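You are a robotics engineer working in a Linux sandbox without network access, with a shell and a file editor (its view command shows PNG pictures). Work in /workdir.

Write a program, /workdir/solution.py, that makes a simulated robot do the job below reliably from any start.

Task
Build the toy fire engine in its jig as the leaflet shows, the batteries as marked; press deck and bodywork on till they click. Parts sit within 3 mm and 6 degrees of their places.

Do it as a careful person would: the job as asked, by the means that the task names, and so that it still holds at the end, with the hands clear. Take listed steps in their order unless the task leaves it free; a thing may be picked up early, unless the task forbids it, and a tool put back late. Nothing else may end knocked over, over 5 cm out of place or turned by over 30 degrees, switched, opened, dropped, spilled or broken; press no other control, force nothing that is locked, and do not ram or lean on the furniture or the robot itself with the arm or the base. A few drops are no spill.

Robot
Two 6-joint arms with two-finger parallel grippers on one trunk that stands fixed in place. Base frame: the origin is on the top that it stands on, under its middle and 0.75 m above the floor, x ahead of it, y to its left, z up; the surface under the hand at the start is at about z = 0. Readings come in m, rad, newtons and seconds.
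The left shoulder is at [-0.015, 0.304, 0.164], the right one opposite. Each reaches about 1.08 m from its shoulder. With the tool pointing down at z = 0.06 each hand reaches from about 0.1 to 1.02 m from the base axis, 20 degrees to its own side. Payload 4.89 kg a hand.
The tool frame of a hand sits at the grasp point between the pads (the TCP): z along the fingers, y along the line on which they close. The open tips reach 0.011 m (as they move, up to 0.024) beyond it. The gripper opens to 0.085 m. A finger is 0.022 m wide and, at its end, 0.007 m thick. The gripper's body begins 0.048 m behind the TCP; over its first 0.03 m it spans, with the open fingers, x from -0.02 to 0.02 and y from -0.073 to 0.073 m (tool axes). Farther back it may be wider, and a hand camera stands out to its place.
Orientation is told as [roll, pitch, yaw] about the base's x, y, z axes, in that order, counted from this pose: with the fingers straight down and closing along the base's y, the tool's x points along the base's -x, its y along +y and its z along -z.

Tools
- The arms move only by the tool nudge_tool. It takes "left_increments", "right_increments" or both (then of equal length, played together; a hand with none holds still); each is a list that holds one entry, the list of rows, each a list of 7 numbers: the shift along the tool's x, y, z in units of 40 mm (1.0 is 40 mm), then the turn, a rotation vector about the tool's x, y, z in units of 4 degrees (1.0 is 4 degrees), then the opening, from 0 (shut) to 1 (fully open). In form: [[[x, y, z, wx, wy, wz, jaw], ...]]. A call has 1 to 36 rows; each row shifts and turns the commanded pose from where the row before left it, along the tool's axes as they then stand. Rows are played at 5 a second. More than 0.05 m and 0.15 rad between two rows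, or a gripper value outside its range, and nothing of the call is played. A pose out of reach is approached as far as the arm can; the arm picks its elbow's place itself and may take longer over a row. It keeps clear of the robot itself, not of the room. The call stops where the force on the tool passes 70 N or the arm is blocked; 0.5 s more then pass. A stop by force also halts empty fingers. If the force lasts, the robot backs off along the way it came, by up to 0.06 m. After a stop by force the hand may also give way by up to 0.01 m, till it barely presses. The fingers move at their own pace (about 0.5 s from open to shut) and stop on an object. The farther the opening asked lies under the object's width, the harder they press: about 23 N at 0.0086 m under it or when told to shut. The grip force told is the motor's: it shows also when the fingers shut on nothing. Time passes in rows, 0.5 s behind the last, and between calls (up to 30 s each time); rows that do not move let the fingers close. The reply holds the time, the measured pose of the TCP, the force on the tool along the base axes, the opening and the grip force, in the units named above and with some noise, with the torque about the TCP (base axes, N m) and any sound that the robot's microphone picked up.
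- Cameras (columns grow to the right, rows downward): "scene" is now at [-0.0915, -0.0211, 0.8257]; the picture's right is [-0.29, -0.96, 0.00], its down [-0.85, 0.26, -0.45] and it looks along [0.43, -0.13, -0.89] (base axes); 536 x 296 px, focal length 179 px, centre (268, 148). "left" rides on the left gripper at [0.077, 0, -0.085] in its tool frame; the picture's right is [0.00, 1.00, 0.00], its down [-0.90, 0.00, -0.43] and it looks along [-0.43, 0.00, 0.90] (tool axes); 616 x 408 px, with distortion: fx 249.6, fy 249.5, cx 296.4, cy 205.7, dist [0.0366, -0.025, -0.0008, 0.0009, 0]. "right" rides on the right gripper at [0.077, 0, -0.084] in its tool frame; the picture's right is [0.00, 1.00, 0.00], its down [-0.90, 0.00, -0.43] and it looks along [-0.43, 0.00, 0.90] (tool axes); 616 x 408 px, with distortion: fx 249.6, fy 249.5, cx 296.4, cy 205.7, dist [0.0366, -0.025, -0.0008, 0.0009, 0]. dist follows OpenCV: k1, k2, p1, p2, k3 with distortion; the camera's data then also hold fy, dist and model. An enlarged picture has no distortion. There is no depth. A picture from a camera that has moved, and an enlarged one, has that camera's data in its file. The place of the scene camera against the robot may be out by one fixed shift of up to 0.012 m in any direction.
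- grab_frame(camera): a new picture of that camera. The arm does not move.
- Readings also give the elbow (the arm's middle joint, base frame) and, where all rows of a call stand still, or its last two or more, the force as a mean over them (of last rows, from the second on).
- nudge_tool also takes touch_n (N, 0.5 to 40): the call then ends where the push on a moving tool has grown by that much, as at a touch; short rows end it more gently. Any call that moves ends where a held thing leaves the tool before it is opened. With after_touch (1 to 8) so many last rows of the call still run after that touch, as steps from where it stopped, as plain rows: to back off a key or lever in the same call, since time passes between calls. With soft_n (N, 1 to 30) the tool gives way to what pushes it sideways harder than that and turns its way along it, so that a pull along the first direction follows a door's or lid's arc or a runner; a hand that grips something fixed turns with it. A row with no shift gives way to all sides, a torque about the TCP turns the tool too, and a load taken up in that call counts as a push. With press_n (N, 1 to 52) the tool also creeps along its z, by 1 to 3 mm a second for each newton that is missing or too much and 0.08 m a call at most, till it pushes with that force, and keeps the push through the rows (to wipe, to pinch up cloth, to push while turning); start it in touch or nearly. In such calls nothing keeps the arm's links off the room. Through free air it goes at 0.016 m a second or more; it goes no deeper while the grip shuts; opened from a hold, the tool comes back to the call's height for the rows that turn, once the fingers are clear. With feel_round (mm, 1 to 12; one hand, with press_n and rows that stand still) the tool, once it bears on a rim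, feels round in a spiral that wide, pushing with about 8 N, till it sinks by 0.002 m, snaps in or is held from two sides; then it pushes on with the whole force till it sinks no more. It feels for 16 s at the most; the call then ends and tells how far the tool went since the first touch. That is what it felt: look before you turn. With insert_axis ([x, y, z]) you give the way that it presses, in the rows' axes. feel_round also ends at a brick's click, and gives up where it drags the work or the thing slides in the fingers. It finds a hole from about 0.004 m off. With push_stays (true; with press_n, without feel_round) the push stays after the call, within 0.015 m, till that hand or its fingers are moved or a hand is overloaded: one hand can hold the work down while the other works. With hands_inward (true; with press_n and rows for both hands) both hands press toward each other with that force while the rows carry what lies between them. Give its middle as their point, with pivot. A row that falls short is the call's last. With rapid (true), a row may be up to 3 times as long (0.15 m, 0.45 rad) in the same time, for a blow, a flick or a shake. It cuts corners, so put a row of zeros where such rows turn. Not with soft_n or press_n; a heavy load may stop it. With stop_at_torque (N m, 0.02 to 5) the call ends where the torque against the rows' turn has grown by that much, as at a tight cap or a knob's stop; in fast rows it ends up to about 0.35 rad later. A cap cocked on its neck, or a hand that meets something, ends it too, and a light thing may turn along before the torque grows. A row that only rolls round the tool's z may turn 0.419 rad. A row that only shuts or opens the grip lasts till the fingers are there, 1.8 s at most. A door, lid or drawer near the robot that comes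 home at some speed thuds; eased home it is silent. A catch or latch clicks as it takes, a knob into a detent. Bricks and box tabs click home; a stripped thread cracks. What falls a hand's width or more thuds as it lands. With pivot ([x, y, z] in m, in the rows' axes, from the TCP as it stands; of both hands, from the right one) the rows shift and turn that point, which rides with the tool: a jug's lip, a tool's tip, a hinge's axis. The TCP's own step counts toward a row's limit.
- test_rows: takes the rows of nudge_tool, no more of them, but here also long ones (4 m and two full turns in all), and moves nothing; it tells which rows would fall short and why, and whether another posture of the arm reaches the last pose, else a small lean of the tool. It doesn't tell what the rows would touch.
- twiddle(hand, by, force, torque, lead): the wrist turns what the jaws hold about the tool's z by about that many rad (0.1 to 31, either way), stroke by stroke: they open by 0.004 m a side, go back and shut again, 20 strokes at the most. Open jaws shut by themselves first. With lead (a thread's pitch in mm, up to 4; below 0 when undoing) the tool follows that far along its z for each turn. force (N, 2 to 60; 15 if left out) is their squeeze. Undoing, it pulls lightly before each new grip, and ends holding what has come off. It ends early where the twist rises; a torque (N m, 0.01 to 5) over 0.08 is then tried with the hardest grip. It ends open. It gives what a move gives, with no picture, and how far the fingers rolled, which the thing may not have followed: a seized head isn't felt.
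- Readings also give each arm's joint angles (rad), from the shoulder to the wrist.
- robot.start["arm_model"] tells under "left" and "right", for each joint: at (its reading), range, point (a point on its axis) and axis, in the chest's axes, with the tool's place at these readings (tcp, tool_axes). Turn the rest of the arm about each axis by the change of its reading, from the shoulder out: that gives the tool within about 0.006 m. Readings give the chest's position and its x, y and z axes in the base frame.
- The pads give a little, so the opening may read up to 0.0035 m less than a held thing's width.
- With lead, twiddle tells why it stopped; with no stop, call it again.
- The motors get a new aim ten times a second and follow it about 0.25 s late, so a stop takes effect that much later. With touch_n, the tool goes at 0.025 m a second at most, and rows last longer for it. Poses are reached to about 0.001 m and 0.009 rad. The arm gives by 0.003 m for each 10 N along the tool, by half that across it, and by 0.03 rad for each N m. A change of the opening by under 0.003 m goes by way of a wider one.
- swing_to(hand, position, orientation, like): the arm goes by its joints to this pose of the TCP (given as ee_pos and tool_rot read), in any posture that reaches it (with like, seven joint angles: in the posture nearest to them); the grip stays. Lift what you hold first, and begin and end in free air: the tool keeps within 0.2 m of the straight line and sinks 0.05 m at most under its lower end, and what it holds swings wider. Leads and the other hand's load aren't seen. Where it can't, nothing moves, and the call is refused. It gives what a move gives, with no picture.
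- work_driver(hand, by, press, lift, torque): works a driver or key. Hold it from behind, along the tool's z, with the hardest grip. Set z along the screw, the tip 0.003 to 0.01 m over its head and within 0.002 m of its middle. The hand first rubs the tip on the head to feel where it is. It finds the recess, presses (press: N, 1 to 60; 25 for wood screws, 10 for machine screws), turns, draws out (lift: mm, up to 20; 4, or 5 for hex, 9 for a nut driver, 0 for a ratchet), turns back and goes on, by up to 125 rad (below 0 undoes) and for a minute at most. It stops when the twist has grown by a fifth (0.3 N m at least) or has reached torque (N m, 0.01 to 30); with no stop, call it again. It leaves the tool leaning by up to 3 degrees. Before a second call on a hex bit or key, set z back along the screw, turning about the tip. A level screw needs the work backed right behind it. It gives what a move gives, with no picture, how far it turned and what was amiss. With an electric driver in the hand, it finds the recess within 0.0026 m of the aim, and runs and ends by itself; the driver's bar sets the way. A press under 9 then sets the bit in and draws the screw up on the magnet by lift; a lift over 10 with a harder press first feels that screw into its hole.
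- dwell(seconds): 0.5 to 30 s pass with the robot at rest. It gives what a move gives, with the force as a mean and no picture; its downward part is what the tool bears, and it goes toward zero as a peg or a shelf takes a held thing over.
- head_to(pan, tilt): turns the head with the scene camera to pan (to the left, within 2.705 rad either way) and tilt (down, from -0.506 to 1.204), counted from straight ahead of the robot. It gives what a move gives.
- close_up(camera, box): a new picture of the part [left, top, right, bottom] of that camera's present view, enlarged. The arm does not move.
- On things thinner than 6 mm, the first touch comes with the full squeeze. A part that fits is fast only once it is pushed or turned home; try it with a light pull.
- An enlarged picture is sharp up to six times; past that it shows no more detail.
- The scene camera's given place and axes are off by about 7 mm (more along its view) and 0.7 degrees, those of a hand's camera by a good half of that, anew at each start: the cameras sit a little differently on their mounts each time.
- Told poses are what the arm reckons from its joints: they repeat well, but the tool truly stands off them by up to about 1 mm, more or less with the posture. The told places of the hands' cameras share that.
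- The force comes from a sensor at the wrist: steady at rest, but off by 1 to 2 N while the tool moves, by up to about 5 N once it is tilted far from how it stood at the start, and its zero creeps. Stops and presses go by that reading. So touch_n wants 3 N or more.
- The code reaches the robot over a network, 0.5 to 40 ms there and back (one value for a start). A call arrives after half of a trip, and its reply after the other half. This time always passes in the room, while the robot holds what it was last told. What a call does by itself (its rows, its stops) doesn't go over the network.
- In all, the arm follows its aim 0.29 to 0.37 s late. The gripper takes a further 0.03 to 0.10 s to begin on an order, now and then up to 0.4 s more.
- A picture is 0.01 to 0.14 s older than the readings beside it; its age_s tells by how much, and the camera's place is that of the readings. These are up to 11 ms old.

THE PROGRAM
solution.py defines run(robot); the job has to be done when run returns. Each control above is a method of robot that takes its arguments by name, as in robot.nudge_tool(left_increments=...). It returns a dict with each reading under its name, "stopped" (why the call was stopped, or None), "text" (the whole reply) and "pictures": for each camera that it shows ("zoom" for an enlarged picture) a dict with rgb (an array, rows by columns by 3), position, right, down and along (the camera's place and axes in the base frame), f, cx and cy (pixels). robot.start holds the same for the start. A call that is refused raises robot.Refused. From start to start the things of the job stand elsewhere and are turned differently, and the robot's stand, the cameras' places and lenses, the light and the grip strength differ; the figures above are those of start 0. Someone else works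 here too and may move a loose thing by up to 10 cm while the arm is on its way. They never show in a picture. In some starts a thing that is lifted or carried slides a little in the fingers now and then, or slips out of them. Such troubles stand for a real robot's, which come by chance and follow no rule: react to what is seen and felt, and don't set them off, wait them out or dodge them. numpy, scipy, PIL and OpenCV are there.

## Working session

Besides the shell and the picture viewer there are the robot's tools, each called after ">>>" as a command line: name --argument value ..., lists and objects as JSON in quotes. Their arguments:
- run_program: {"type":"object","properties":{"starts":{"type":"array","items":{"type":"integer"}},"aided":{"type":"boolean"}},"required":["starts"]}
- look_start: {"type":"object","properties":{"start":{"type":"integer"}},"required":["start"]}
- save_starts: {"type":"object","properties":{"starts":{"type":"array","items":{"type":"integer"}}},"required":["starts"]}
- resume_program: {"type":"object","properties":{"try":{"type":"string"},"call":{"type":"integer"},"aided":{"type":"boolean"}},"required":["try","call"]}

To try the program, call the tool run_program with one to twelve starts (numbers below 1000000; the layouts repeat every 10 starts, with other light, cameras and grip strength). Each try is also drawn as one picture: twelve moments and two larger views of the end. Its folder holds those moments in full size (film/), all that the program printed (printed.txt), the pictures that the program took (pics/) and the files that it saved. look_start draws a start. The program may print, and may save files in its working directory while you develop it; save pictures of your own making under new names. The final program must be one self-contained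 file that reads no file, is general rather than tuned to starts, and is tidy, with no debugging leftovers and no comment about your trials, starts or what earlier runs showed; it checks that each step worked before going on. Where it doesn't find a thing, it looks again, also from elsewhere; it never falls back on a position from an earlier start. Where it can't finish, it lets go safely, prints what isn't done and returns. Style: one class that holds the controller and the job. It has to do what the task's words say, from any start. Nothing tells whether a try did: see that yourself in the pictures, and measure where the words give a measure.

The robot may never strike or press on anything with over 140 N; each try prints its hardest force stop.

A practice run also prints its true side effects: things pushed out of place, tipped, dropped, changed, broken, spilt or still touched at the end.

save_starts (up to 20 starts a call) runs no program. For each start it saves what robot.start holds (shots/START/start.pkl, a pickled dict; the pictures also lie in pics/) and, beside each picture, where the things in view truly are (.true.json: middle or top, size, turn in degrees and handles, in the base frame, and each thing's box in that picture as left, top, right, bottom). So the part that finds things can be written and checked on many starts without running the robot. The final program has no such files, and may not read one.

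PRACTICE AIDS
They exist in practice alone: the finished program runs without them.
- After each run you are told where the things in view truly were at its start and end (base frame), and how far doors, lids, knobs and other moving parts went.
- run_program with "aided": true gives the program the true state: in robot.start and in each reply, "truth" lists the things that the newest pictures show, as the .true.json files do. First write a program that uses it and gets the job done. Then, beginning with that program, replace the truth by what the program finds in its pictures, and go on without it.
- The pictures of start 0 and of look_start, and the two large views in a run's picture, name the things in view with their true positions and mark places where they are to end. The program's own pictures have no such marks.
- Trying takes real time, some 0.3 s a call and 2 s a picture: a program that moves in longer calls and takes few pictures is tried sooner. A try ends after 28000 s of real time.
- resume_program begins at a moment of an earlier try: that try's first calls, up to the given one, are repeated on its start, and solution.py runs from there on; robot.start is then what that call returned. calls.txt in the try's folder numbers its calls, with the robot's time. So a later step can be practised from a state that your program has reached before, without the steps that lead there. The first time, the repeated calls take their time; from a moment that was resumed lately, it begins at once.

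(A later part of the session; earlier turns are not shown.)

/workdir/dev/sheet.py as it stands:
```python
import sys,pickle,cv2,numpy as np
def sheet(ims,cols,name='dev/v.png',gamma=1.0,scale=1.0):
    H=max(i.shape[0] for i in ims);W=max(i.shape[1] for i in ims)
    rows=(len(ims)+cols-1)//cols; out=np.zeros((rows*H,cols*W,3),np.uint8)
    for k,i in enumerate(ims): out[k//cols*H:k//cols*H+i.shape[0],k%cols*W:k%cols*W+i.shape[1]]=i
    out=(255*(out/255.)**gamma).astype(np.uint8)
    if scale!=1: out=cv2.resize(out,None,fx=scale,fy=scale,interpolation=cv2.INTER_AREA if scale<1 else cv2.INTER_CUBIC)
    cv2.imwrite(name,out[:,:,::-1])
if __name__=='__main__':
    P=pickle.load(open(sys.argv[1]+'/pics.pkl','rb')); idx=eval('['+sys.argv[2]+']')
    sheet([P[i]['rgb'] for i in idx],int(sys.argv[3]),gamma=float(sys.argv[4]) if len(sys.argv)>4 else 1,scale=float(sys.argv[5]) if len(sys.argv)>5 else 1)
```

```bash
cd /workdir && echo "### 119"; grep -v "^   fit\|grab_frame" runs/019_start119/log.txt | cut -c1-200 | head -70; echo "### 118"; awk '/^== prepare/,/^== chassis/' runs/019_start118/log.txt | cut -c1-220; awk '/^== ladder/,0' runs/019_start118/log.txt | cut -c1-220
```

```text
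### 119
1 t4.9 nudge l 21  (213.2,811.8,359.3 y68.6) F [0.5, -0.2, 0.0] w85.3 g0 
3 t8.7 nudge r 16  (362.1,-300.2,359.8 y-0.1) F [-1.1, 0.0, 0.3] w85.3 g0 
  identify jig ['(275.9,-584.8,0.0 y-90.0)']
5 t13.0 nudge l 11  (-249.3,704.3,359.9 y137.1) F [0.5, -0.4, -0.7] w85.3 g0 
7 t15.6 nudge r 10  (308.0,-484.4,170.6 y-0.1) F [-0.7, 0.6, 0.4] w85.3 g0 
8 close_up right
10 t18.1 nudge r 8  (309.0,-684.4,170.2 y-0.2) F [-0.7, 0.2, 0.0] w85.3 g0 
11 close_up right
13 t20.3 nudge r 6  (278.2,-561.5,191.1 y-0.5) F [-1.3, 0.0, -0.3] w85.3 g0 
14 close_up right
  calibrate right False
15 t23.5 nudge l 11  (213.7,811.2,359.6 y68.6) F [0.5, 0.2, -0.8] w85.3 g0 
17 t28.2 nudge r 20  (361.3,200.3,360.4 y0.2) F [-0.3, 0.5, 0.1] w85.3 g0 
  identify jig []
20 t34.6 nudge r 23  (362.9,-700.6,360.2 y0.2) F [-1.1, 0.8, 0.2] w85.3 g0 
  identify jig ['(275.7,-574.1,0.1 y-90.0)']
22 t39.5 nudge l 11  (-248.3,705.3,359.7 y137.2) F [0.3, -0.4, -0.2] w85.3 g0 
24 t42.2 nudge r 10  (308.4,-474.8,170.4 y0.2) F [-0.5, 1.0, 0.6] w85.3 g0 
25 close_up right
27 t44.7 nudge r 8  (307.7,-674.7,170.5 y-0.3) F [-1.1, 0.5, 0.4] w85.3 g0 
28 close_up right
30 t46.9 nudge r 6  (277.0,-551.9,191.6 y-0.4) F [-0.5, 0.6, 0.1] w85.3 g0 
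31 close_up right
  calibrate right False
32 t50.8 nudge l 11  (213.5,811.6,360.3 y68.8) F [0.0, -0.9, 0.2] w85.3 g0 
34 t54.5 nudge r 15  (363.9,-50.7,360.5 y-0.1) F [-1.2, 0.6, 0.4] w85.3 g0 
  identify jig ['(276.0,-593.5,0.0 y-89.9)']
36 t58.5 nudge l 11  (-249.3,704.9,359.7 y137.3) F [0.9, 0.5, -0.6] w85.3 g0 
38 t62.2 nudge r 15  (308.8,-493.1,170.2 y-0.1) F [-0.7, 0.0, 0.2] w85.3 g0 
39 close_up right
41 t64.7 nudge r 8  (308.6,-693.0,170.4 y-0.1) F [-1.3, 0.2, 0.5] w85.3 g0 
42 close_up right
44 t66.9 nudge r 6  (278.7,-569.8,191.2 y-0.5) F [-0.5, 0.6, 0.4] w85.3 g0 
45 close_up right
  calibrate right False
46 t70.1 nudge r 12  (212.1,-811.8,359.7 y-68.6) F [-0.1, 0.3, -0.1] w85.3 g0 
48 t75.8 nudge l 25  (362.8,499.5,360.1 y-0.1) F [-1.3, -0.7, -0.3] w85.3 g0 
  identify jig []
50 t80.4 nudge l 13  (212.2,811.9,359.6 y68.7) F [0.8, -0.4, 0.4] w85.3 g0 
52 t84.1 nudge r 15  (362.2,-499.7,360.7 y0.2) F [-1.0, 0.6, 0.0] w85.3 g0 
  identify jig ['(275.5,-588.2,0.0 y-90.0)']
54 t88.4 nudge l 11  (-249.5,704.3,359.1 y137.4) F [0.4, -0.1, 0.0] w85.3 g0 
56 t90.7 nudge r 8  (307.9,-488.1,170.9 y0.0) F [-1.1, 0.5, 0.5] w85.3 g0 
57 close_up right
59 t93.2 nudge r 8  (307.6,-688.6,170.5 y0.0) F [-1.1, 0.2, 0.1] w85.3 g0 
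60 close_up right
62 t95.4 nudge r 6  (278.3,-564.3,191.6 y-0.4) F [-0.4, 0.4, 0.1] w85.3 g0 
63 close_up right
  calibrate right False
64 t98.5 nudge l 11  (213.0,811.4,359.8 y68.6) F [0.0, 0.1, 0.2] w85.3 g0 
66 t100.7 nudge r 8  (455.1,-563.5,360.2 y-20.1) F [-0.6, 0.3, -0.1] w85.3 g0 
calls 66 t 100.7 wall 95
### 118
== prepare (call 36, t 59, wall 101)
  PICK ladder left cost 3.2 lean 0 room 6.0 at (111.9,-272.3,0.0 y112.3) goal (240.0,-6.0,0.0 y90.0) tilt 0 w 26
37 t87.9 nudge r 31  (-250.0,-702.4,358.0 y-137.5) F [0.7, 0.0, -0.1] w85.2 g0 
39 t95.8 nudge l 36  (307.2,-179.7,170.5 y0.3) F [1.2, 0.7, -2.0] w85.2 g0 
40 close_up left
   fit 40 engine d [3.3, 0.2, -3.6] [0.3, -0.0, 0.1] q 0.60
42 t98.0 nudge l 7  (289.9,-325.9,185.4 y-0.7) F [-0.4, 1.1, -2.1] w85.2 g0 
43 close_up left
   fit 43 engine d [-2.5, 0.0, -3.5] [0.6, -0.2, 0.1] q 0.60
45 t100.0 nudge l 6  (286.0,-208.3,157.9 y-1.7) F [-1.5, 0.6, -1.6] w85.2 g0 
46 close_up left
   fit 46 engine d [-0.3, -0.4, -2.6] [0.0, 0.1, -0.2] q 0.56
48 t104.5 nudge l 18  (278.7,-247.5,169.8 y82.9) F [-0.8, 1.2, -0.6] w85.2 g0 
49 close_up left
   fit 49 engine d [1.7, 0.3, -4.0] [0.2, 0.4, 0.1] q 0.59
51 t110.7 nudge l 27  (262.0,-257.8,191.6 y-82.7) F [0.7, -0.3, 0.4] w85.2 g0 
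52 close_up left
   fit 52 engine d [0.3, -0.1, -1.9] [0.1, -0.4, -0.1] q 0.58
  calibrate left True [-0.3, -3.1, -3.9] [0.42, 0.11, -0.43] (274.9,-280.3,0.0 y-90.0)
53 test_rows left hand would fall short: row 11, 12 (row 11: the arm would meet the other arm; short by 0.024 m and 0.0 rad; no clear posture reaches the last pose from here; it does with the tool turned by [-0.105, 0.24
pick failed ladder 53
  PICK ladder left cost 1.0 lean 10 room 6.0 at (111.9,-272.3,0.0 y112.3) goal (240.0,-6.0,0.0 y90.0) tilt 0 w 26
55 t115.1 nudge l 7  (125.6,-306.2,94.9 y-67.8) F [-0.4, 1.0, 0.1] w42.0 g0 
56 close_up left
   rec 56 ladder (111.9,-272.3,0.0 y112.3) -> (98.0,-237.6,0.2 y-67.8) q 0.57
   rec 56 seat (195.1,-243.3,0.0 y90.0) -> (196.6,-242.6,-0.1 y89.9) q 0.39
   TRUE loose ladder [37.5, 0.9, -0.3] yaw -0.2 tilt 0
== chassis (call 56, t 115, wall 150)
== ladder (call 430, t 655, wall 625)
  PICK ladder right cost 1.5 lean 10 room 6.0 at (98.0,-237.6,0.2 y-67.8) goal (275.3,-291.6,110.0 y-90.0) tilt 0 w 26
432 t661.8 nudge r 22  (72.5,-175.1,96.1 y112.1) F [0.6, 0.2, 0.7] w41.7 g0 
433 close_up right
   rec 433 ladder (98.0,-237.6,0.2 y-67.8) -> (108.6,-261.7,0.4 y-67.7) q 0.64
   TRUE loose ladder [11.1, 0.1, -0.4] yaw -0.3 tilt 0
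  PICK ladder right cost 2.3 lean 20 room 6.0 at (108.6,-261.7,0.4 y-67.7) goal (275.3,-291.6,110.0 y-90.0) tilt 0 w 26
435 t663.9 nudge r 4  (90.9,-218.0,97.0 y112.3) F [-0.1, 0.6, -0.1] w41.7 g0 
436 close_up right
   rec 436 ladder (108.6,-261.7,0.4 y-67.7) -> (98.4,-237.6,0.4 y-67.7) q 0.62
   TRUE loose ladder [37.4, 0.4, -0.5] yaw -0.3 tilt 0
  PICK ladder right cost 1.5 lean 10 room 6.0 at (98.4,-237.6,0.4 y-67.7) goal (275.3,-291.6,110.0 y-90.0) tilt 0 w 26
438 t665.9 nudge r 4  (72.5,-174.9,96.2 y112.2) F [0.0, -0.2, 0.3] w41.7 g0 
439 close_up right
   rec 439 ladder (98.4,-237.6,0.4 y-67.7) -> (108.7,-261.9,0.7 y-67.7) q 0.64
   TRUE loose ladder [11.0, 0.1, -0.7] yaw -0.3 tilt 0
  PICK ladder right cost 2.3 lean 20 room 6.0 at (108.7,-261.9,0.7 y-67.7) goal (275.3,-291.6,110.0 y-90.0) tilt 0 w 26
441 t668.0 nudge r 4  (91.1,-218.3,96.5 y112.2) F [-0.1, 0.6, 0.0] w41.7 g0 
442 close_up right
   rec 442 ladder (108.7,-261.9,0.7 y-67.7) -> (98.3,-237.7,0.6 y-67.7) q 0.62
   TRUE loose ladder [37.4, 0.6, -0.7] yaw -0.3 tilt 0
  PICK ladder right cost 1.5 lean 10 room 6.0 at (98.3,-237.7,0.6 y-67.7) goal (275.3,-291.6,110.0 y-90.0) tilt 0 w 26
444 t670.1 nudge r 4  (73.0,-175.6,95.7 y112.1) F [0.2, 0.1, -0.1] w41.7 g0 
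445 close_up right
   rec 445 ladder (98.3,-237.7,0.6 y-67.7) -> (108.4,-261.9,0.7 y-67.7) q 0.64
   TRUE loose ladder [11.1, 0.4, -0.7] yaw -0.3 tilt 0
  PICK ladder right cost 2.3 lean 20 room 6.0 at (108.4,-261.9,0.7 y-67.7) goal (275.3,-291.6,110.0 y-90.0) tilt 0 w 26
447 t672.2 nudge r 4  (90.6,-218.9,96.2 y112.7) F [-0.4, 0.5, 0.5] w41.7 g0 
448 close_up right
   rec 448 ladder (108.4,-261.9,0.7 y-67.7) -> (98.6,-237.9,0.7 y-67.7) q 0.62
   TRUE loose ladder [37.0, 0.3, -0.7] yaw -0.3 tilt 0
  PICK ladder right cost 1.5 lean 10 room 6.0 at (98.6,-237.9,0.7 y-67.7) goal (275.3,-291.6,110.0 y-90.0) tilt 0 w 26
450 t674.2 nudge r 4  (73.3,-175.6,95.3 y112.2) F [0.1, -0.2, 1.0] w41.7 g0 
451 close_up right
   rec 451 ladder (98.6,-237.9,0.7 y-67.7) -> (108.5,-261.6,0.6 y-67.7) q 0.64
   TRUE loose ladder [11.3, 0.2, -0.7] yaw -0.3 tilt 0
  PICK ladder right cost 2.3 lean 20 room 6.0 at (108.5,-261.6,0.6 y-67.7) goal (275.3,-291.6,110.0 y-90.0) tilt 0 w 26
453 t676.3 nudge r 4  (90.9,-218.4,96.4 y112.2) F [-0.4, 0.8, 0.1] w41.7 g0 
454 close_up right
   rec 454 ladder (108.5,-261.6,0.6 y-67.7) -> (98.7,-237.6,0.5 y-67.7) q 0.63
   TRUE loose ladder [37.2, 0.1, -0.6] yaw -0.3 tilt 0
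  PICK ladder right cost 1.5 lean 10 room 6.0 at (98.7,-237.6,0.5 y-67.7) goal (275.3,-291.6,110.0 y-90.0) tilt 0 w 26
456 t678.3 nudge r 4  (73.2,-175.1,95.7 y112.2) F [-0.1, -0.2, 0.1] w41.7 g0 
457 close_up right
   rec 457 ladder (98.7,-237.6,0.5 y-67.7) -> (108.6,-261.8,0.6 y-67.7) q 0.64
   TRUE loose ladder [11.1, 0.2, -0.6] yaw -0.3 tilt 0
  PICK ladder right cost 2.3 lean 20 room 6.0 at (108.6,-261.8,0.6 y-67.7) goal (275.3,-291.6,110.0 y-90.0) tilt 0 w 26
459 t680.3 nudge r 4  (90.7,-218.0,96.4 y112.7) F [-0.6, 0.6, -0.2] w41.7 g0 
460 close_up right
   rec 460 ladder (108.6,-261.8,0.6 y-67.7) -> (98.6,-237.7,0.6 y-67.7) q 0.62
   TRUE loose ladder [37.2, 0.3, -0.7] yaw -0.3 tilt 0
  PICK ladder right cost 1.5 lean 10 room 6.0 at (98.6,-237.7,0.6 y-67.7) goal (275.3,-291.6,110.0 y-90.0) tilt 0 w 26
462 t682.4 nudge r 4  (73.1,-174.8,95.1 y112.3) F [-0.1, 0.7, -0.2] w41.7 g0 
463 close_up right
   rec 463 ladder (98.6,-237.7,0.6 y-67.7) -> (108.5,-261.8,0.7 y-67.7) q 0.64
   TRUE loose ladder [11.2, 0.3, -0.7] yaw -0.3 tilt 0
  PICK ladder right cost 2.3 lean 20 room 6.0 at (108.5,-261.8,0.7 y-67.7) goal (275.3,-291.6,110.0 y-90.0) tilt 0 w 26
465 t684.4 nudge r 4  (90.5,-218.5,96.0 y112.3) F [-0.5, -0.1, -0.1] w41.7 g0 
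466 close_up right
   rec 466 ladder (108.5,-261.8,0.7 y-67.7) -> (98.6,-237.8,0.6 y-67.7) q 0.62
   TRUE loose ladder [37.1, 0.4, -0.7] yaw -0.3 tilt 0
  PICK ladder right cost 1.5 lean 10 room 6.0 at (98.6,-237.8,0.6 y-67.7) goal (275.3,-291.6,110.0 y-90.0) tilt 0 w 26
468 t686.5 nudge r 4  (72.9,-176.2,95.2 y112.2) F [0.0, -0.5, 0.5] w41.7 g0 
469 close_up right
   rec 469 ladder (98.6,-237.8,0.6 y-67.7) -> (108.5,-261.9,0.6 y-67.7) q 0.64
   TRUE loose ladder [11.0, 0.3, -0.7] yaw -0.3 tilt 0
  PICK ladder right cost 2.3 lean 20 room 6.0 at (108.5,-261.9,0.6 y-67.7) goal (275.3,-291.6,110.0 y-90.0) tilt 0 w 26
471 t688.5 nudge r 4  (90.3,-218.3,96.2 y112.2) F [0.0, 0.6, 0.2] w41.7 g0 
472 close_up right
   rec 472 ladder (108.5,-261.9,0.6 y-67.7) -> (98.5,-237.8,0.5 y-67.7) q 0.63
   TRUE loose ladder [37.2, 0.4, -0.5] yaw -0.3 tilt 0
474 t694.2 nudge r 23  (455.3,-563.6,358.6 y-19.9) F [0.3, 0.3, 0.4] w85.2 g0 
calls 474 t 694.2 wall 668
```

```bash
cd /workdir && echo "### 113"; awk '/^== right reel/,0' runs/019_start113/log.txt | cut -c1-220 | head -60; grep -B14 -A3 "pick failed axle" runs/019_start113/log.txt | cut -c1-220
```

```text
### 113
== right reel (call 276, t 381, wall 382)
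  PICK reel left cost 6.2 lean 30 room 1.4 at (553.9,275.2,-0.0 y0.0) goal (259.6,130.3,52.0 y-89.8) tilt 0 w 26
278 t390.2 nudge l 20  (543.3,275.9,95.0 y0.1) F [0.5, 1.1, 0.9] w33.1 g0 
279 close_up left
   rec 279 reel (553.9,275.2,-0.0 y0.0) -> (555.4,275.2,0.0 y-0.0) q 0.56
   TRUE loose reel [-0.4, -0.2, 0.2] yaw -8.0 tilt 0
  PICK reel left cost 6.9 lean 30 room 1.8 at (555.4,275.2,0.0 y-0.0) goal (456.0,234.0,0.1 y-0.0) tilt 0 w 26
281 t404.4 nudge l 7  (544.9,275.2,95.0 y0.1) F [0.3, 0.8, 1.0] w33.1 g0 
282 close_up left
   rec 282 reel (555.4,275.2,0.0 y-0.0) -> (555.3,275.2,0.1 y-0.0) q 0.55
   TRUE loose reel [-0.3, -0.2, 0.1] yaw -8.0 tilt 0
284 t405.6 nudge l 2  (545.1,275.4,55.1 y0.1) F [0.4, 1.1, 1.0] w33.1 g0 
285 t407.2 nudge l 2 {'touch_n': 4} (544.7,275.3,36.1 y0.1) F [-0.2, 0.9, 1.1] w33.1 g0 
286 t408.3 nudge l 1  (544.7,275.4,36.0 y0.1) F [0.0, 1.0, 1.0] w29.3 g0 
287 t409.4 nudge l 1  (544.7,275.4,36.3 y0.1) F [0.8, 1.4, 1.6] w26.1 g22 
289 t412.5 nudge l 12  (445.5,234.2,47.7 y0.1) F [-0.2, 1.5, 1.0] w26.1 g22 
290 t414.7 nudge l 9 {'touch_n': 4} (445.5,234.1,36.4 y0.1) F [0.4, 1.5, 1.1] w26.1 g22 stopped in row 8 (left hand): TOUCH
291 t416.0 nudge l 1  (445.5,234.1,36.3 y0.1) F [0.4, 1.6, 0.4] w30.8 g0 
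292 t417.2 nudge l 3  (445.6,234.3,96.6 y0.1) F [0.1, 1.2, 0.3] w30.8 g0 
  PICK reel left cost 0.1 lean 0 room 6.0 at (456.0,234.0,0.1 y-0.0) goal (259.6,130.3,52.0 y-89.8) tilt 0 w 26
294 t420.6 nudge l 12  (455.9,234.7,93.7 y29.9) F [0.3, 0.0, 0.4] w42.1 g0 
295 close_up left
   rec 295 reel (456.0,234.0,0.1 y-0.0) -> (455.4,234.2,0.3 y-0.0) q 0.62
   TRUE loose reel [0.6, -0.2, -0.1] yaw -8.0 tilt 0
297 t421.8 nudge l 2  (455.0,234.4,51.9 y29.9) F [0.5, 0.2, 0.7] w42.1 g0 
298 t423.7 nudge l 2 {'touch_n': 4} (455.4,234.5,29.6 y29.8) F [0.2, -0.2, 1.5] w42.1 g0 stopped in row 2 (left hand): TOUCH
299 t424.8 nudge l 2  (454.8,234.2,84.2 y29.8) F [0.3, -0.2, -0.5] w42.1 g0 
pick failed reel 299
  PICK reel left cost 0.1 lean 0 room 6.0 at (455.4,234.2,0.3 y-0.0) goal (259.6,130.3,52.0 y-89.8) tilt 0 w 26
301 t427.3 nudge l 8  (454.9,234.2,94.1 y0.3) F [0.6, -0.3, -0.5] w42.1 g0 
302 close_up left
   rec 302 reel (455.4,234.2,0.3 y-0.0) -> (455.5,234.3,0.3 y-0.0) q 0.61
   TRUE loose reel [0.5, -0.3, -0.1] yaw -8.0 tilt 0
304 t428.6 nudge l 2  (455.1,234.2,51.3 y-0.2) F [0.5, 0.1, 0.3] w42.1 g0 
305 t430.4 nudge l 2 {'touch_n': 4} (455.6,234.2,29.5 y-0.2) F [0.7, 0.7, 1.5] w42.1 g0 stopped in row 2 (left hand): TOUCH
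306 t431.5 nudge l 2  (455.2,233.9,83.6 y-0.2) F [0.4, 0.1, -0.7] w42.1 g0 
308 t434.4 nudge l 9  (488.1,133.8,269.8 y0.2) F [0.7, -0.2, -1.4] w85.0 g0 
309 grab_frame left
311 t436.6 nudge l 6  (398.0,234.0,269.7 y-0.2) F [0.9, -0.8, -1.5] w85.0 g0 
312 grab_frame left
314 t438.8 nudge l 6  (488.1,334.3,269.3 y-0.2) F [0.9, -1.0, -1.3] w85.0 g0 
315 grab_frame left
  identify reel ['(455.0,234.6,0.0 y0.0)']
317 t443.4 nudge l 7  (461.4,260.2,102.5 y-2.3) F [0.9, -0.3, -0.4] w85.0 g0 
318 close_up left
320 t445.7 nudge l 7  (462.0,208.2,101.8 y2.2) F [-0.1, 1.2, 0.2] w85.0 g0 
321 close_up left
323 t452.1 nudge l 26  (483.4,240.9,101.2 y88.3) F [0.8, -0.4, -0.6] w85.0 g0 
324 close_up left
found reel 315 (455.3,234.2,0.1 y0.9) up [0.0, -0.0, 1.0] err [1.0, -0.0, 0.0] yaw 172.0 tilt 0
pick failed reel 324
  PICK reel left cost 0.1 lean 0 room 6.0 at (455.3,234.2,0.1 y0.9) goal (259.6,130.3,52.0 y-89.8) tilt 0 w 26
326 t459.1 nudge l 24  (455.4,233.7,93.4 y30.9) F [0.6, 0.2, 0.0] w42.1 g0 
327 close_up left
   rec 327 reel (455.3,234.2,0.1 y0.9) -> (455.5,234.3,0.3 y0.9) q 0.62
   TRUE loose reel [0.5, -0.3, -0.1] yaw -8.9 tilt 0
329 t460.3 nudge l 2  (455.5,234.8,51.8 y30.9) F [0.5, -0.2, 0.7] w42.1 g0 
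330 t462.2 nudge l 2 {'touch_n': 4} (456.0,234.5,29.4 y30.9) F [0.5, 0.3, 1.9] w42.1 g0 stopped in row 2 (left hand): TOUCH
331 t463.5 nudge l 2  (455.1,234.2,84.0 y30.9) F [0.3, -0.3, -0.8] w42.1 g0 
pick failed reel 331
111 close_up left
   fit 108 engine d [0.4, 0.2, -0.5] [0.0, -0.0, -0.1] q 0.45
   fit 111 engine d [-0.0, -0.0, 0.1] [0.0, 0.0, -0.1] q 0.49
   fit 108 111 axle d [-0.3, 0.4, 0.2] [-0.3, -0.0, 0.0] q 0.65
   TRUE seated axle [-0.1, 1.0, 0.1] yaw -0.2 tilt 0
== middle axle (call 111, t 179, wall 198)
  PICK axle left cost 0.2 lean 0 room 6.0 at (507.7,479.1,-0.2 y17.8) goal (273.9,61.7,12.2 y-89.8) tilt 0 w 14
113 t185.9 nudge l 28  (518.8,445.4,95.1 y17.6) F [0.4, 0.1, 0.3] w30.0 g0 
114 close_up left
   rec 114 axle (507.7,479.1,-0.2 y17.8) -> (508.3,480.0,-0.3 y18.1) q 0.61
   TRUE loose axle [0.7, -0.2, 0.6] yaw -0.1 tilt 125
116 t187.1 nudge l 2  (520.2,445.5,77.2 y18.1) F [0.3, -0.2, 0.1] w30.0 g0 
117 t188.6 nudge l 2 {'touch_n': 4} (520.8,445.6,66.5 y18.1) F [-0.8, -0.3, 1.9] w30.0 g0 stopped in row 2 (left hand): TOUCH
118 t189.4 nudge l 1  (519.4,445.3,83.4 y18.1) F [0.5, -0.5, -0.8] w30.0 g0 
pick failed axle 118
  PICK axle left cost 0.9 lean 15 room 6.0 at (508.3,480.0,-0.3 y18.1) goal (273.9,61.7,12.2 y-89.8) tilt 0 w 14
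120 t191.5 nudge l 6  (510.5,442.9,95.9 y18.1) F [0.5, 0.5, 0.3] w30.0 g0 
121 close_up left
```

```bash
cd /workdir && grep "^   fit" runs/019_start119/log.txt | head -14; cat dev/show.py; echo "### 111"; awk '/^== rear axle/,0' runs/019_start111/log.txt | grep -v "^   fit\|grab_frame" | cut -c1-200 | sed -n '18,150p'
```

```text
   fit 8 engine d [-11.9, 3.0, 13.2] [0.2, -0.1, 0.0] q 0.62
   fit 8 engine d [-0.4, -0.7, 2.0] [-0.2, -1.0, -0.2] q 0.31
   fit 11 engine d [-3.2, -2.3, 12.5] [0.2, -0.3, -0.0] q 0.62
   fit 11 engine d [-11.1, 2.3, 12.5] [-0.3, 0.4, -0.0] q 0.55
   fit 14 engine d [-7.5, -0.8, 12.6] [-0.2, -0.2, 0.0] q 0.61
   fit 14 engine d [7.4, 0.8, 12.6] [0.3, 0.1, 0.0] q 0.57
   fit 25 engine d [2.5, -2.0, 13.2] [0.2, -0.2, 0.0] q 0.63
   fit 25 engine d [-2.5, 2.0, 13.2] [-0.2, 0.1, 0.0] q 0.55
   fit 28 engine d [11.1, -2.2, 12.3] [0.2, -0.3, 0.0] q 0.62
   fit 28 engine d [-11.1, 2.2, 12.4] [-0.3, 0.3, 0.0] q 0.55
   fit 31 engine d [4.9, -0.6, 12.6] [-0.2, -0.2, 0.0] q 0.60
   fit 31 engine d [-5.0, 0.5, 12.6] [0.3, 0.1, 0.0] q 0.56
   fit 39 engine d [-13.3, -2.2, 13.3] [0.2, -0.2, -0.1] q 0.63
   fit 39 engine d [13.3, -3.2, 13.3] [-0.1, 0.2, -0.1] q 0.56
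"""show.py RUN cols n n n ... (fit overlay if there is one; rN raw)"""
import sys,os,pickle,cv2,numpy as np; sys.path.insert(0,'/workdir/dev')
from sheet import sheet
r='/workdir/runs/'+sys.argv[1]; ims=[]
for a in sys.argv[3:]:
    n=int(a.lstrip('r')); f=f'{r}/fit_{n:03d}.png'
    im=cv2.imread(f)[...,::-1].copy() if os.path.exists(f) and a[0]!='r' else (255*(pickle.load(open(f'{r}/pic_{n:03d}.pkl','rb'))['pic']['rgb']/255.)**.7).astype(np.uint8)
    cv2.putText(im,a,(4,18),0,.6,(255,255,0),2); ims.append(im)
sheet(ims,int(sys.argv[2]),name='/workdir/dev/v.png')
### 111
112 close_up left
found axle 103 (99.9,-147.3,0.0 y85.0) up [-0.0, 0.0, 1.0] err [-1.0, -1.0, 0.0] yaw -95.0 tilt 37
  PICK axle left cost 0.1 lean 0 room 6.0 at (407.0,214.0,-0.0 y131.6) goal (275.4,-166.6,12.2 y-90.0) tilt 0 w 14
114 t211.4 nudge l 16  (379.9,190.3,95.1 y-48.4) F [0.3, -0.5, -0.4] w30.0 g0 
115 close_up left
   rec 115 axle (407.0,214.0,-0.0 y131.6) -> (407.2,214.2,0.5 y131.8) q 0.64
   TRUE loose axle [-0.0, 0.3, -0.2] yaw 0.2 tilt 0
117 t212.6 nudge l 2  (379.9,190.8,77.5 y-47.9) F [-0.4, -0.7, 0.2] w30.0 g0 
118 t214.3 nudge l 2 {'touch_n': 4} (380.0,190.3,57.7 y-47.9) F [-0.1, 0.3, -0.2] w30.0 g0 
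119 t215.3 nudge l 1  (380.0,190.3,57.7 y-47.9) F [-0.2, 0.0, -0.6] w16.8 g0 
120 t216.4 nudge l 1  (380.0,190.3,57.7 y-47.9) F [-0.2, 0.2, -0.3] w14.0 g31 
122 t220.7 nudge l 18  (238.6,-165.5,91.6 y-90.1) F [-0.2, -0.6, 0.1] w13.6 g31 
123 close_up left
   TRUE held axle [0.1, 0.3, -0.2] yaw 0.1 tilt 0
124 t222.2 nudge l 2 {'touch_n': 6} (240.3,-166.8,83.2 y-90.1) F [0.4, -0.7, 0.3] w13.6 g32 
125 t223.7 nudge l 4 {'touch_n': 5} (240.1,-166.6,75.3 y-90.1) F [-0.2, -0.4, -0.2] w13.6 g31 
126 t225.5 nudge l 6 {'touch_n': 5} (240.3,-166.7,70.0 y-90.1) F [0.8, 0.1, 0.6] w13.6 g32 stopped in row 6 (left hand): TOUCH
  SET rear axle True [0.1, -0.1, 0.5] calls 3
127 t226.5 nudge l 1  (240.3,-166.7,69.9 y-90.1) F [0.5, -0.5, 0.0] w18.8 g0 
128 t227.8 nudge l 3  (240.4,-166.8,116.1 y-90.1) F [-0.2, -0.6, -0.9] w18.8 g0 
130 t229.1 nudge l 3  (275.4,-161.3,130.0 y-90.1) F [-0.3, -0.4, -0.8] w85.2 g0 
131 close_up left
133 t231.2 nudge l 7  (310.4,-198.9,116.6 y-90.1) F [-0.8, -0.6, 0.0] w85.2 g0 
134 close_up left
   TRUE seated axle [0.3, -0.1, 0.1] yaw -0.0 tilt 2
== middle axle (call 134, t 231, wall 244)
  PICK axle left cost 0.1 lean 0 room 6.0 at (99.9,-147.3,0.0 y85.0) goal (275.4,-238.6,12.2 y-90.0) tilt 0 w 14
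136 t234.6 nudge l 10  (136.0,-150.6,94.2 y-94.8) F [0.2, -0.3, -0.1] w30.4 g0 
137 close_up left
   rec 137 axle (99.9,-147.3,0.0 y85.0) -> (99.9,-147.6,0.7 y85.1) q 0.63
   TRUE loose axle [-0.5, 0.9, -0.4] yaw -0.1 tilt 37
139 t235.8 nudge l 2  (136.2,-150.6,77.6 y-94.8) F [-0.3, -0.6, -0.2] w30.4 g0 
140 t237.5 nudge l 2 {'touch_n': 4} (136.0,-150.4,57.6 y-94.8) F [0.3, -0.7, 0.1] w30.4 g0 
141 t238.5 nudge l 1  (135.9,-150.5,57.6 y-94.8) F [-0.2, 0.0, -0.1] w17.6 g0 
142 t239.6 nudge l 1  (136.0,-150.5,57.6 y-94.8) F [-0.1, 0.0, 0.1] w13.6 g28 
144 t243.1 nudge l 14  (311.2,-238.2,92.2 y-90.2) F [-0.1, -0.4, -0.8] w13.6 g27 
145 close_up left
   TRUE held axle [-0.3, -0.2, -0.9] yaw 0.2 tilt 37
146 t244.7 nudge l 2 {'touch_n': 6} (312.7,-238.6,82.8 y-89.7) F [0.4, -0.6, -0.5] w13.6 g27 
147 t246.2 nudge l 4 {'touch_n': 5} (312.4,-238.2,75.4 y-89.7) F [-0.2, -0.4, 0.0] w13.6 g27 
148 t248.0 nudge l 6 {'touch_n': 5} (312.6,-238.8,70.4 y-89.7) F [-0.3, -0.7, 0.0] w13.6 g27 stopped in row 6 (left hand): TOUCH
  SET middle axle True [0.3, -0.3, 1.3] calls 3
149 t249.0 nudge l 1  (312.5,-238.9,70.3 y-89.7) F [-1.1, -0.9, -0.5] w18.8 g0 
150 t250.3 nudge l 3  (312.4,-238.6,116.2 y-89.7) F [-0.3, -0.4, -0.9] w18.8 g0 
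152 t251.6 nudge l 3  (275.3,-233.0,129.7 y-89.7) F [-0.2, -0.6, -0.6] w84.8 g0 
153 close_up left
155 t253.8 nudge l 7  (310.6,-271.8,116.4 y-89.9) F [-0.8, -0.4, -0.7] w84.8 g0 
156 close_up left
   TRUE seated axle [0.2, -0.0, 0.1] yaw -0.1 tilt 45
== front axle (call 156, t 254, wall 261)
  PICK axle right cost 2.0 lean 1 room 6.0 at (164.6,-220.4,0.0 y1.9) goal (275.4,-380.6,12.2 y-90.0) tilt 0 w 14
157 t264.8 nudge l 36  (31.5,688.2,314.8 y91.6) F [-0.1, -0.4, -0.8] w84.8 g0 
158 t268.1 nudge l 9  (-248.5,702.9,363.6 y137.4) F [0.0, -0.2, -0.1] w84.8 g0 
160 t274.6 nudge r 29  (164.3,-186.8,94.8 y1.7) F [0.3, 0.3, -0.6] w30.0 g0 
161 close_up right
   rec 161 axle (164.6,-220.4,0.0 y1.9) -> (181.2,-208.6,0.6 y4.0) q 0.04
   TRUE loose axle [110.7, -21.9, 12.6] yaw 88.1 tilt 45
163 t277.1 nudge r 8  (198.1,-321.3,269.6 y-0.1) F [-0.1, 0.3, -1.0] w85.2 g0 
166 t279.2 nudge r 6  (107.1,-221.3,269.8 y-0.0) F [0.5, 0.4, -0.9] w85.2 g0 
169 t281.4 nudge r 6  (197.5,-120.9,269.7 y0.1) F [-0.2, -0.1, -0.6] w85.2 g0 
  identify axle ['(37.2,-67.5,-0.2 y118.9)']
172 t286.4 nudge r 9  (93.8,-91.3,95.9 y-2.4) F [0.4, 0.6, -1.3] w85.2 g0 
173 close_up right
175 t289.4 nudge r 11  (93.5,-44.1,95.4 y2.3) F [-0.4, -0.2, -0.7] w85.2 g0 
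176 close_up right
found axle 170 (36.7,-68.0,0.0 y119.0) up [0.0, -0.0, 1.0] err [0.0, -0.0, 0.0] yaw -61.0 tilt 148
relay axle  False 176
survey 176
178 t296.3 nudge r 24  (413.3,-759.7,360.9 y0.2) F [0.1, 0.4, -1.1] w85.2 g0 
181 t298.8 nudge r 8  (412.7,-519.0,359.9 y-0.2) F [-0.3, 0.2, -0.9] w85.2 g0 
184 t301.4 nudge r 8  (412.5,-280.1,360.1 y-0.2) F [0.1, 0.1, -0.9] w85.2 g0 
187 t304.0 nudge r 8  (412.5,-40.0,360.7 y-0.0) F [-0.2, 0.2, -1.1] w85.2 g0 
190 t306.2 nudge r 6  (363.2,104.9,348.8 y1.1) F [0.4, 0.6, -1.2] w85.2 g0 
  identify tank ['(365.7,-491.8,0.0 y92.2)']
  identify deck ['(169.4,-686.3,0.0 y-47.7)']
  identify ladder ['(480.2,-621.2,0.0 y-67.9)']
  identify cab ['(353.7,-701.6,-0.0 y51.7)']
  identify gearbox ['(365.4,-238.1,0.0 y-97.6)']
  identify axle ['(37.9,-67.8,0.0 y118.9)']
  identify battery ['(439.3,-84.0,5.0 y1.4)', '(440.9,-130.6,5.0 y2.3)']
  identify turntable ['(404.6,-344.8,0.0 y135.7)']
  identify reel ['(320.7,-97.4,-0.0 y0.0)', '(341.7,-381.9,-0.0 y-0.0)']
  identify lightbar ['(120.0,-31.0,-0.0 y30.4)']
  identify seat ['(164.4,-114.5,-0.0 y-45.6)']
relay axle  False 191
survey 191
193 t327.4 nudge r 22  (414.2,-760.7,359.4 y-0.1) F [-0.1, 0.7, -1.1] w85.2 g0 
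196 t330.0 nudge r 8  (413.0,-520.3,360.7 y-0.0) F [0.2, 0.5, -0.9] w85.2 g0 
199 t332.6 nudge r 8  (412.3,-280.6,359.6 y0.1) F [0.2, 0.3, -1.0] w85.2 g0 
202 t335.2 nudge r 8  (411.9,-40.7,360.3 y0.1) F [0.0, 0.3, -0.9] w85.2 g0 
205 t337.4 nudge r 6  (363.1,104.3,348.9 y0.9) F [0.2, 0.9, -1.4] w85.2 g0 
  identify tank ['(365.3,-491.4,-0.0 y92.3)']
  identify deck ['(169.6,-686.4,0.0 y-47.6)']
  identify ladder ['(480.1,-620.8,0.0 y-68.1)']
  identify cab ['(353.7,-701.6,-0.0 y51.7)']
  identify gearbox ['(364.7,-237.3,-0.0 y-96.7)']
  identify axle ['(37.7,-67.3,0.1 y118.9)']
  identify battery ['(439.2,-84.1,5.0 y1.0)', '(440.7,-130.6,5.0 y2.3)']
  identify turntable ['(404.4,-344.8,0.0 y135.4)']
  identify reel ['(320.6,-97.5,-0.0 y0.0)', '(341.8,-382.2,-0.0 y-0.0)']
  identify lightbar ['(119.7,-30.6,-0.0 y30.5)']
  identify seat ['(164.5,-114.4,-0.0 y-45.7)']
relay axle  False 206
208 t358.5 nudge r 18  (455.4,-564.2,359.4 y-20.1) F [0.5, 0.7, -0.5] w85.2 g0 
calls 208 t 358.5 wall 376
```

```bash
cd /workdir && awk '/^== prepare/,/^== rear axle/' runs/019_start111/log.txt | grep -v "^   fit\|grab_frame\|close_up" | cut -c1-200; awk '/^== rear axle/,0' runs/019_start111/log.txt | grep -v "^   fit\|grab_frame" | cut -c1-200 | sed -n '1,17p'; python dev/show.py 019_start118 3 56 433 436 r433 r436 r56
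```

```text
== prepare (call 35, t 44, wall 94)
  PICK lightbar left cost 4.4 lean 10 room 6.0 at (103.9,-287.8,0.0 y30.6) goal (120.0,-30.0,0.0 y30.0) tilt 0 w 44
36 t73.0 nudge r 31  (-250.8,-702.0,358.5 y-137.5) F [-0.1, 0.1, -0.3] w85.2 g0 
38 t81.8 nudge l 36  (308.6,-179.7,170.6 y-0.0) F [-1.3, 0.0, -0.7] w85.2 g0 
41 t84.0 nudge l 7  (291.0,-325.2,184.5 y-0.6) F [-0.9, 0.4, 0.0] w85.2 g0 
44 t86.1 nudge l 6  (286.2,-208.3,157.8 y-1.8) F [-0.9, 0.1, 0.0] w85.2 g0 
47 t90.5 nudge l 18  (278.7,-247.4,170.7 y82.9) F [-0.6, -0.2, -0.6] w85.2 g0 
50 t96.7 nudge l 27  (261.5,-257.5,191.7 y-82.7) F [0.5, -0.4, -0.5] w85.2 g0 
  calibrate left True [3.3, -2.7, -5.0] [-0.17, -0.03, 0.39] (275.0,-280.1,0.0 y-90.0)
53 t100.3 nudge l 14  (106.9,-286.5,93.6 y-149.3) F [-0.1, -0.4, 0.1] w60.4 g0 
   rec 54 lightbar (103.9,-287.8,0.0 y30.6) -> (104.0,-287.8,0.1 y31.0) q 0.34
   TRUE loose lightbar [-0.1, -0.2, 0.2] yaw -0.0 tilt 0
56 t101.6 nudge l 2  (106.2,-286.5,45.8 y-148.9) F [0.0, -0.5, -0.1] w60.4 g0 
57 t103.3 nudge l 2 {'touch_n': 4} (106.4,-286.5,25.3 y-148.9) F [-0.6, -0.1, -0.1] w60.4 g0 
58 t104.4 nudge l 1  (106.4,-286.5,25.3 y-148.9) F [-0.5, -0.2, 0.3] w47.2 g0 
59 t105.4 nudge l 1  (106.4,-286.5,25.3 y-148.9) F [-0.8, -0.3, 0.2] w44.0 g32 
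61 t109.1 nudge l 15  (122.2,-28.9,37.2 y-149.7) F [-0.6, 0.0, -0.4] w44.0 g31 
62 t111.5 nudge l 10 {'touch_n': 4} (122.6,-29.2,25.2 y-149.7) F [-0.3, -0.5, 0.2] w44.0 g32 stopped in row 9 (left hand): TOUCH
63 t112.9 nudge l 1  (122.6,-29.2,25.2 y-150.2) F [-0.7, -0.5, -0.1] w49.6 g0 
64 t114.4 nudge l 4  (122.0,-28.5,93.5 y-150.2) F [0.0, -0.5, -0.4] w49.6 g0 
== chassis (call 64, t 114, wall 153)
  PICK chassis left cost 0.2 lean 0 room 6.0 at (243.7,30.5,-0.0 y-92.0) goal (275.0,-280.1,22.0 y-90.0) tilt 0 w 56
66 t122.4 nudge l 11  (243.3,22.0,89.7 y-92.3) F [-0.5, -0.3, -0.1] w72.4 g0 
   rec 67 chassis (243.7,30.5,-0.0 y-92.0) -> (244.0,30.4,-0.1 y-92.0) q 0.54
   rec 67 battery (439.2,-84.2,5.0 y1.2) -> (439.8,-85.1,5.0 y1.7) q 0.61
   rec 67 lightbar (120.0,-30.0,0.0 y30.0) -> (122.3,-29.7,0.0 y36.7) q 0.39
   rec 67 seat (164.4,-114.4,-0.0 y-45.8) -> (165.7,-114.1,0.0 y-44.1) q 0.47
   TRUE loose chassis [0.5, -1.0, 0.3] yaw 0.0 tilt 0
69 t124.3 nudge l 2  (244.1,22.8,55.3 y-92.4) F [-0.2, -1.0, 0.3] w72.4 g0 
70 t126.5 nudge l 3 {'touch_n': 4} (243.9,22.5,21.5 y-92.4) F [0.3, -0.5, 0.0] w72.4 g0 
71 t127.6 nudge l 1  (243.9,22.5,21.4 y-91.8) F [-0.2, -0.2, -0.2] w59.6 g0 
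72 t128.6 nudge l 1  (243.9,22.4,21.7 y-91.8) F [0.5, -1.0, -0.2] w56.0 g30 
74 t132.5 nudge l 16  (274.9,-288.0,63.8 y-89.9) F [-0.1, -0.2, -1.1] w56.0 g30 
   TRUE held chassis [-0.0, 0.1, 0.2] yaw -0.1 tilt 0
76 t134.2 nudge l 2 {'touch_n': 6} (275.6,-288.4,54.1 y-89.9) F [0.3, -0.3, -1.1] w56.0 g30 
77 t135.4 nudge l 3 {'touch_n': 5} (275.6,-288.3,49.7 y-89.9) F [-0.3, -0.5, -1.1] w56.0 g31 
78 t137.3 nudge l 6 {'touch_n': 5} (275.8,-288.6,44.1 y-89.9) F [0.1, -1.0, -0.3] w56.0 g31 stopped in row 6 (left hand): TOUCH
  SET chassis True [0.3, -0.4, 0.3] calls 3
79 t138.5 nudge l 1  (275.8,-288.6,44.0 y-89.9) F [0.3, -0.5, -0.8] w61.2 g0 
80 t139.8 nudge l 3  (275.7,-288.6,85.9 y-89.9) F [0.0, -0.2, -0.7] w61.2 g0 
81 t147.7 nudge l 36  (-69.7,656.8,338.1 y117.5) F [0.2, -0.5, -0.3] w61.2 g0 
82 t149.3 nudge l 5  (-250.1,703.4,361.7 y137.7) F [-0.1, -0.4, -0.1] w61.2 g0 
84 t154.8 nudge r 24  (285.6,-264.2,166.0 y-137.3) F [0.0, 0.0, -0.8] w85.2 g0 
87 t162.8 nudge r 36  (287.6,-293.8,164.6 y136.4) F [0.1, 0.3, -0.3] w85.2 g0 
88 t163.8 nudge r 2  (287.8,-293.8,164.5 y136.3) F [0.0, 0.4, -0.3] w85.2 g0 
   TRUE seated chassis [0.4, 0.6, 0.1] yaw 0.0 tilt 0
== rear axle (call 89, t 164, wall 190)
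== rear axle (call 89, t 164, wall 190)
  PICK axle right cost 0.2 lean 0 room 6.0 at (65.5,-119.7,0.2 y117.2) goal (275.4,-166.6,12.2 y-90.0) tilt 0 w 14
91 t167.2 nudge r 9  (33.3,-136.3,94.3 y117.3) F [0.1, -0.1, -0.6] w30.4 g0 
92 close_up right
   rec 92 axle (65.5,-119.7,0.2 y117.2) -> (68.0,-132.2,0.2 y108.7) q 0.02
   TRUE loose axle [-40.5, -16.8, 0.1] yaw -32.2 tilt 37
94 t172.2 nudge r 21  (98.2,-219.3,270.3 y-0.0) F [-0.1, 0.4, -0.9] w84.8 g0 
96 t179.2 nudge r 30  (-250.8,-703.5,360.0 y-137.7) F [0.1, 0.3, -0.4] w84.8 g0 
98 t187.2 nudge l 36  (230.4,-198.2,259.4 y0.5) F [-0.8, 0.3, -1.1] w85.2 g0 
99 t189.9 nudge l 10  (-3.4,-198.4,259.4 y0.6) F [-0.4, -0.2, -0.6] w85.2 g0 
102 t195.3 nudge l 22  (97.5,60.3,258.7 y-0.1) F [-0.8, 0.5, -0.5] w85.2 g0 
  identify axle ['(100.1,-147.8,0.1 y85.6)']
105 t201.9 nudge l 17  (133.0,-112.5,104.8 y0.2) F [-0.8, -0.1, -0.1] w85.2 g0 
106 close_up left
108 t204.4 nudge l 9  (165.3,-147.5,92.7 y-0.3) F [-1.4, 0.3, -0.7] w85.2 g0 
109 close_up left
111 t207.0 nudge l 9  (132.2,-182.8,105.3 y-0.1) F [-0.3, 0.0, -1.0] w85.2 g0 
```

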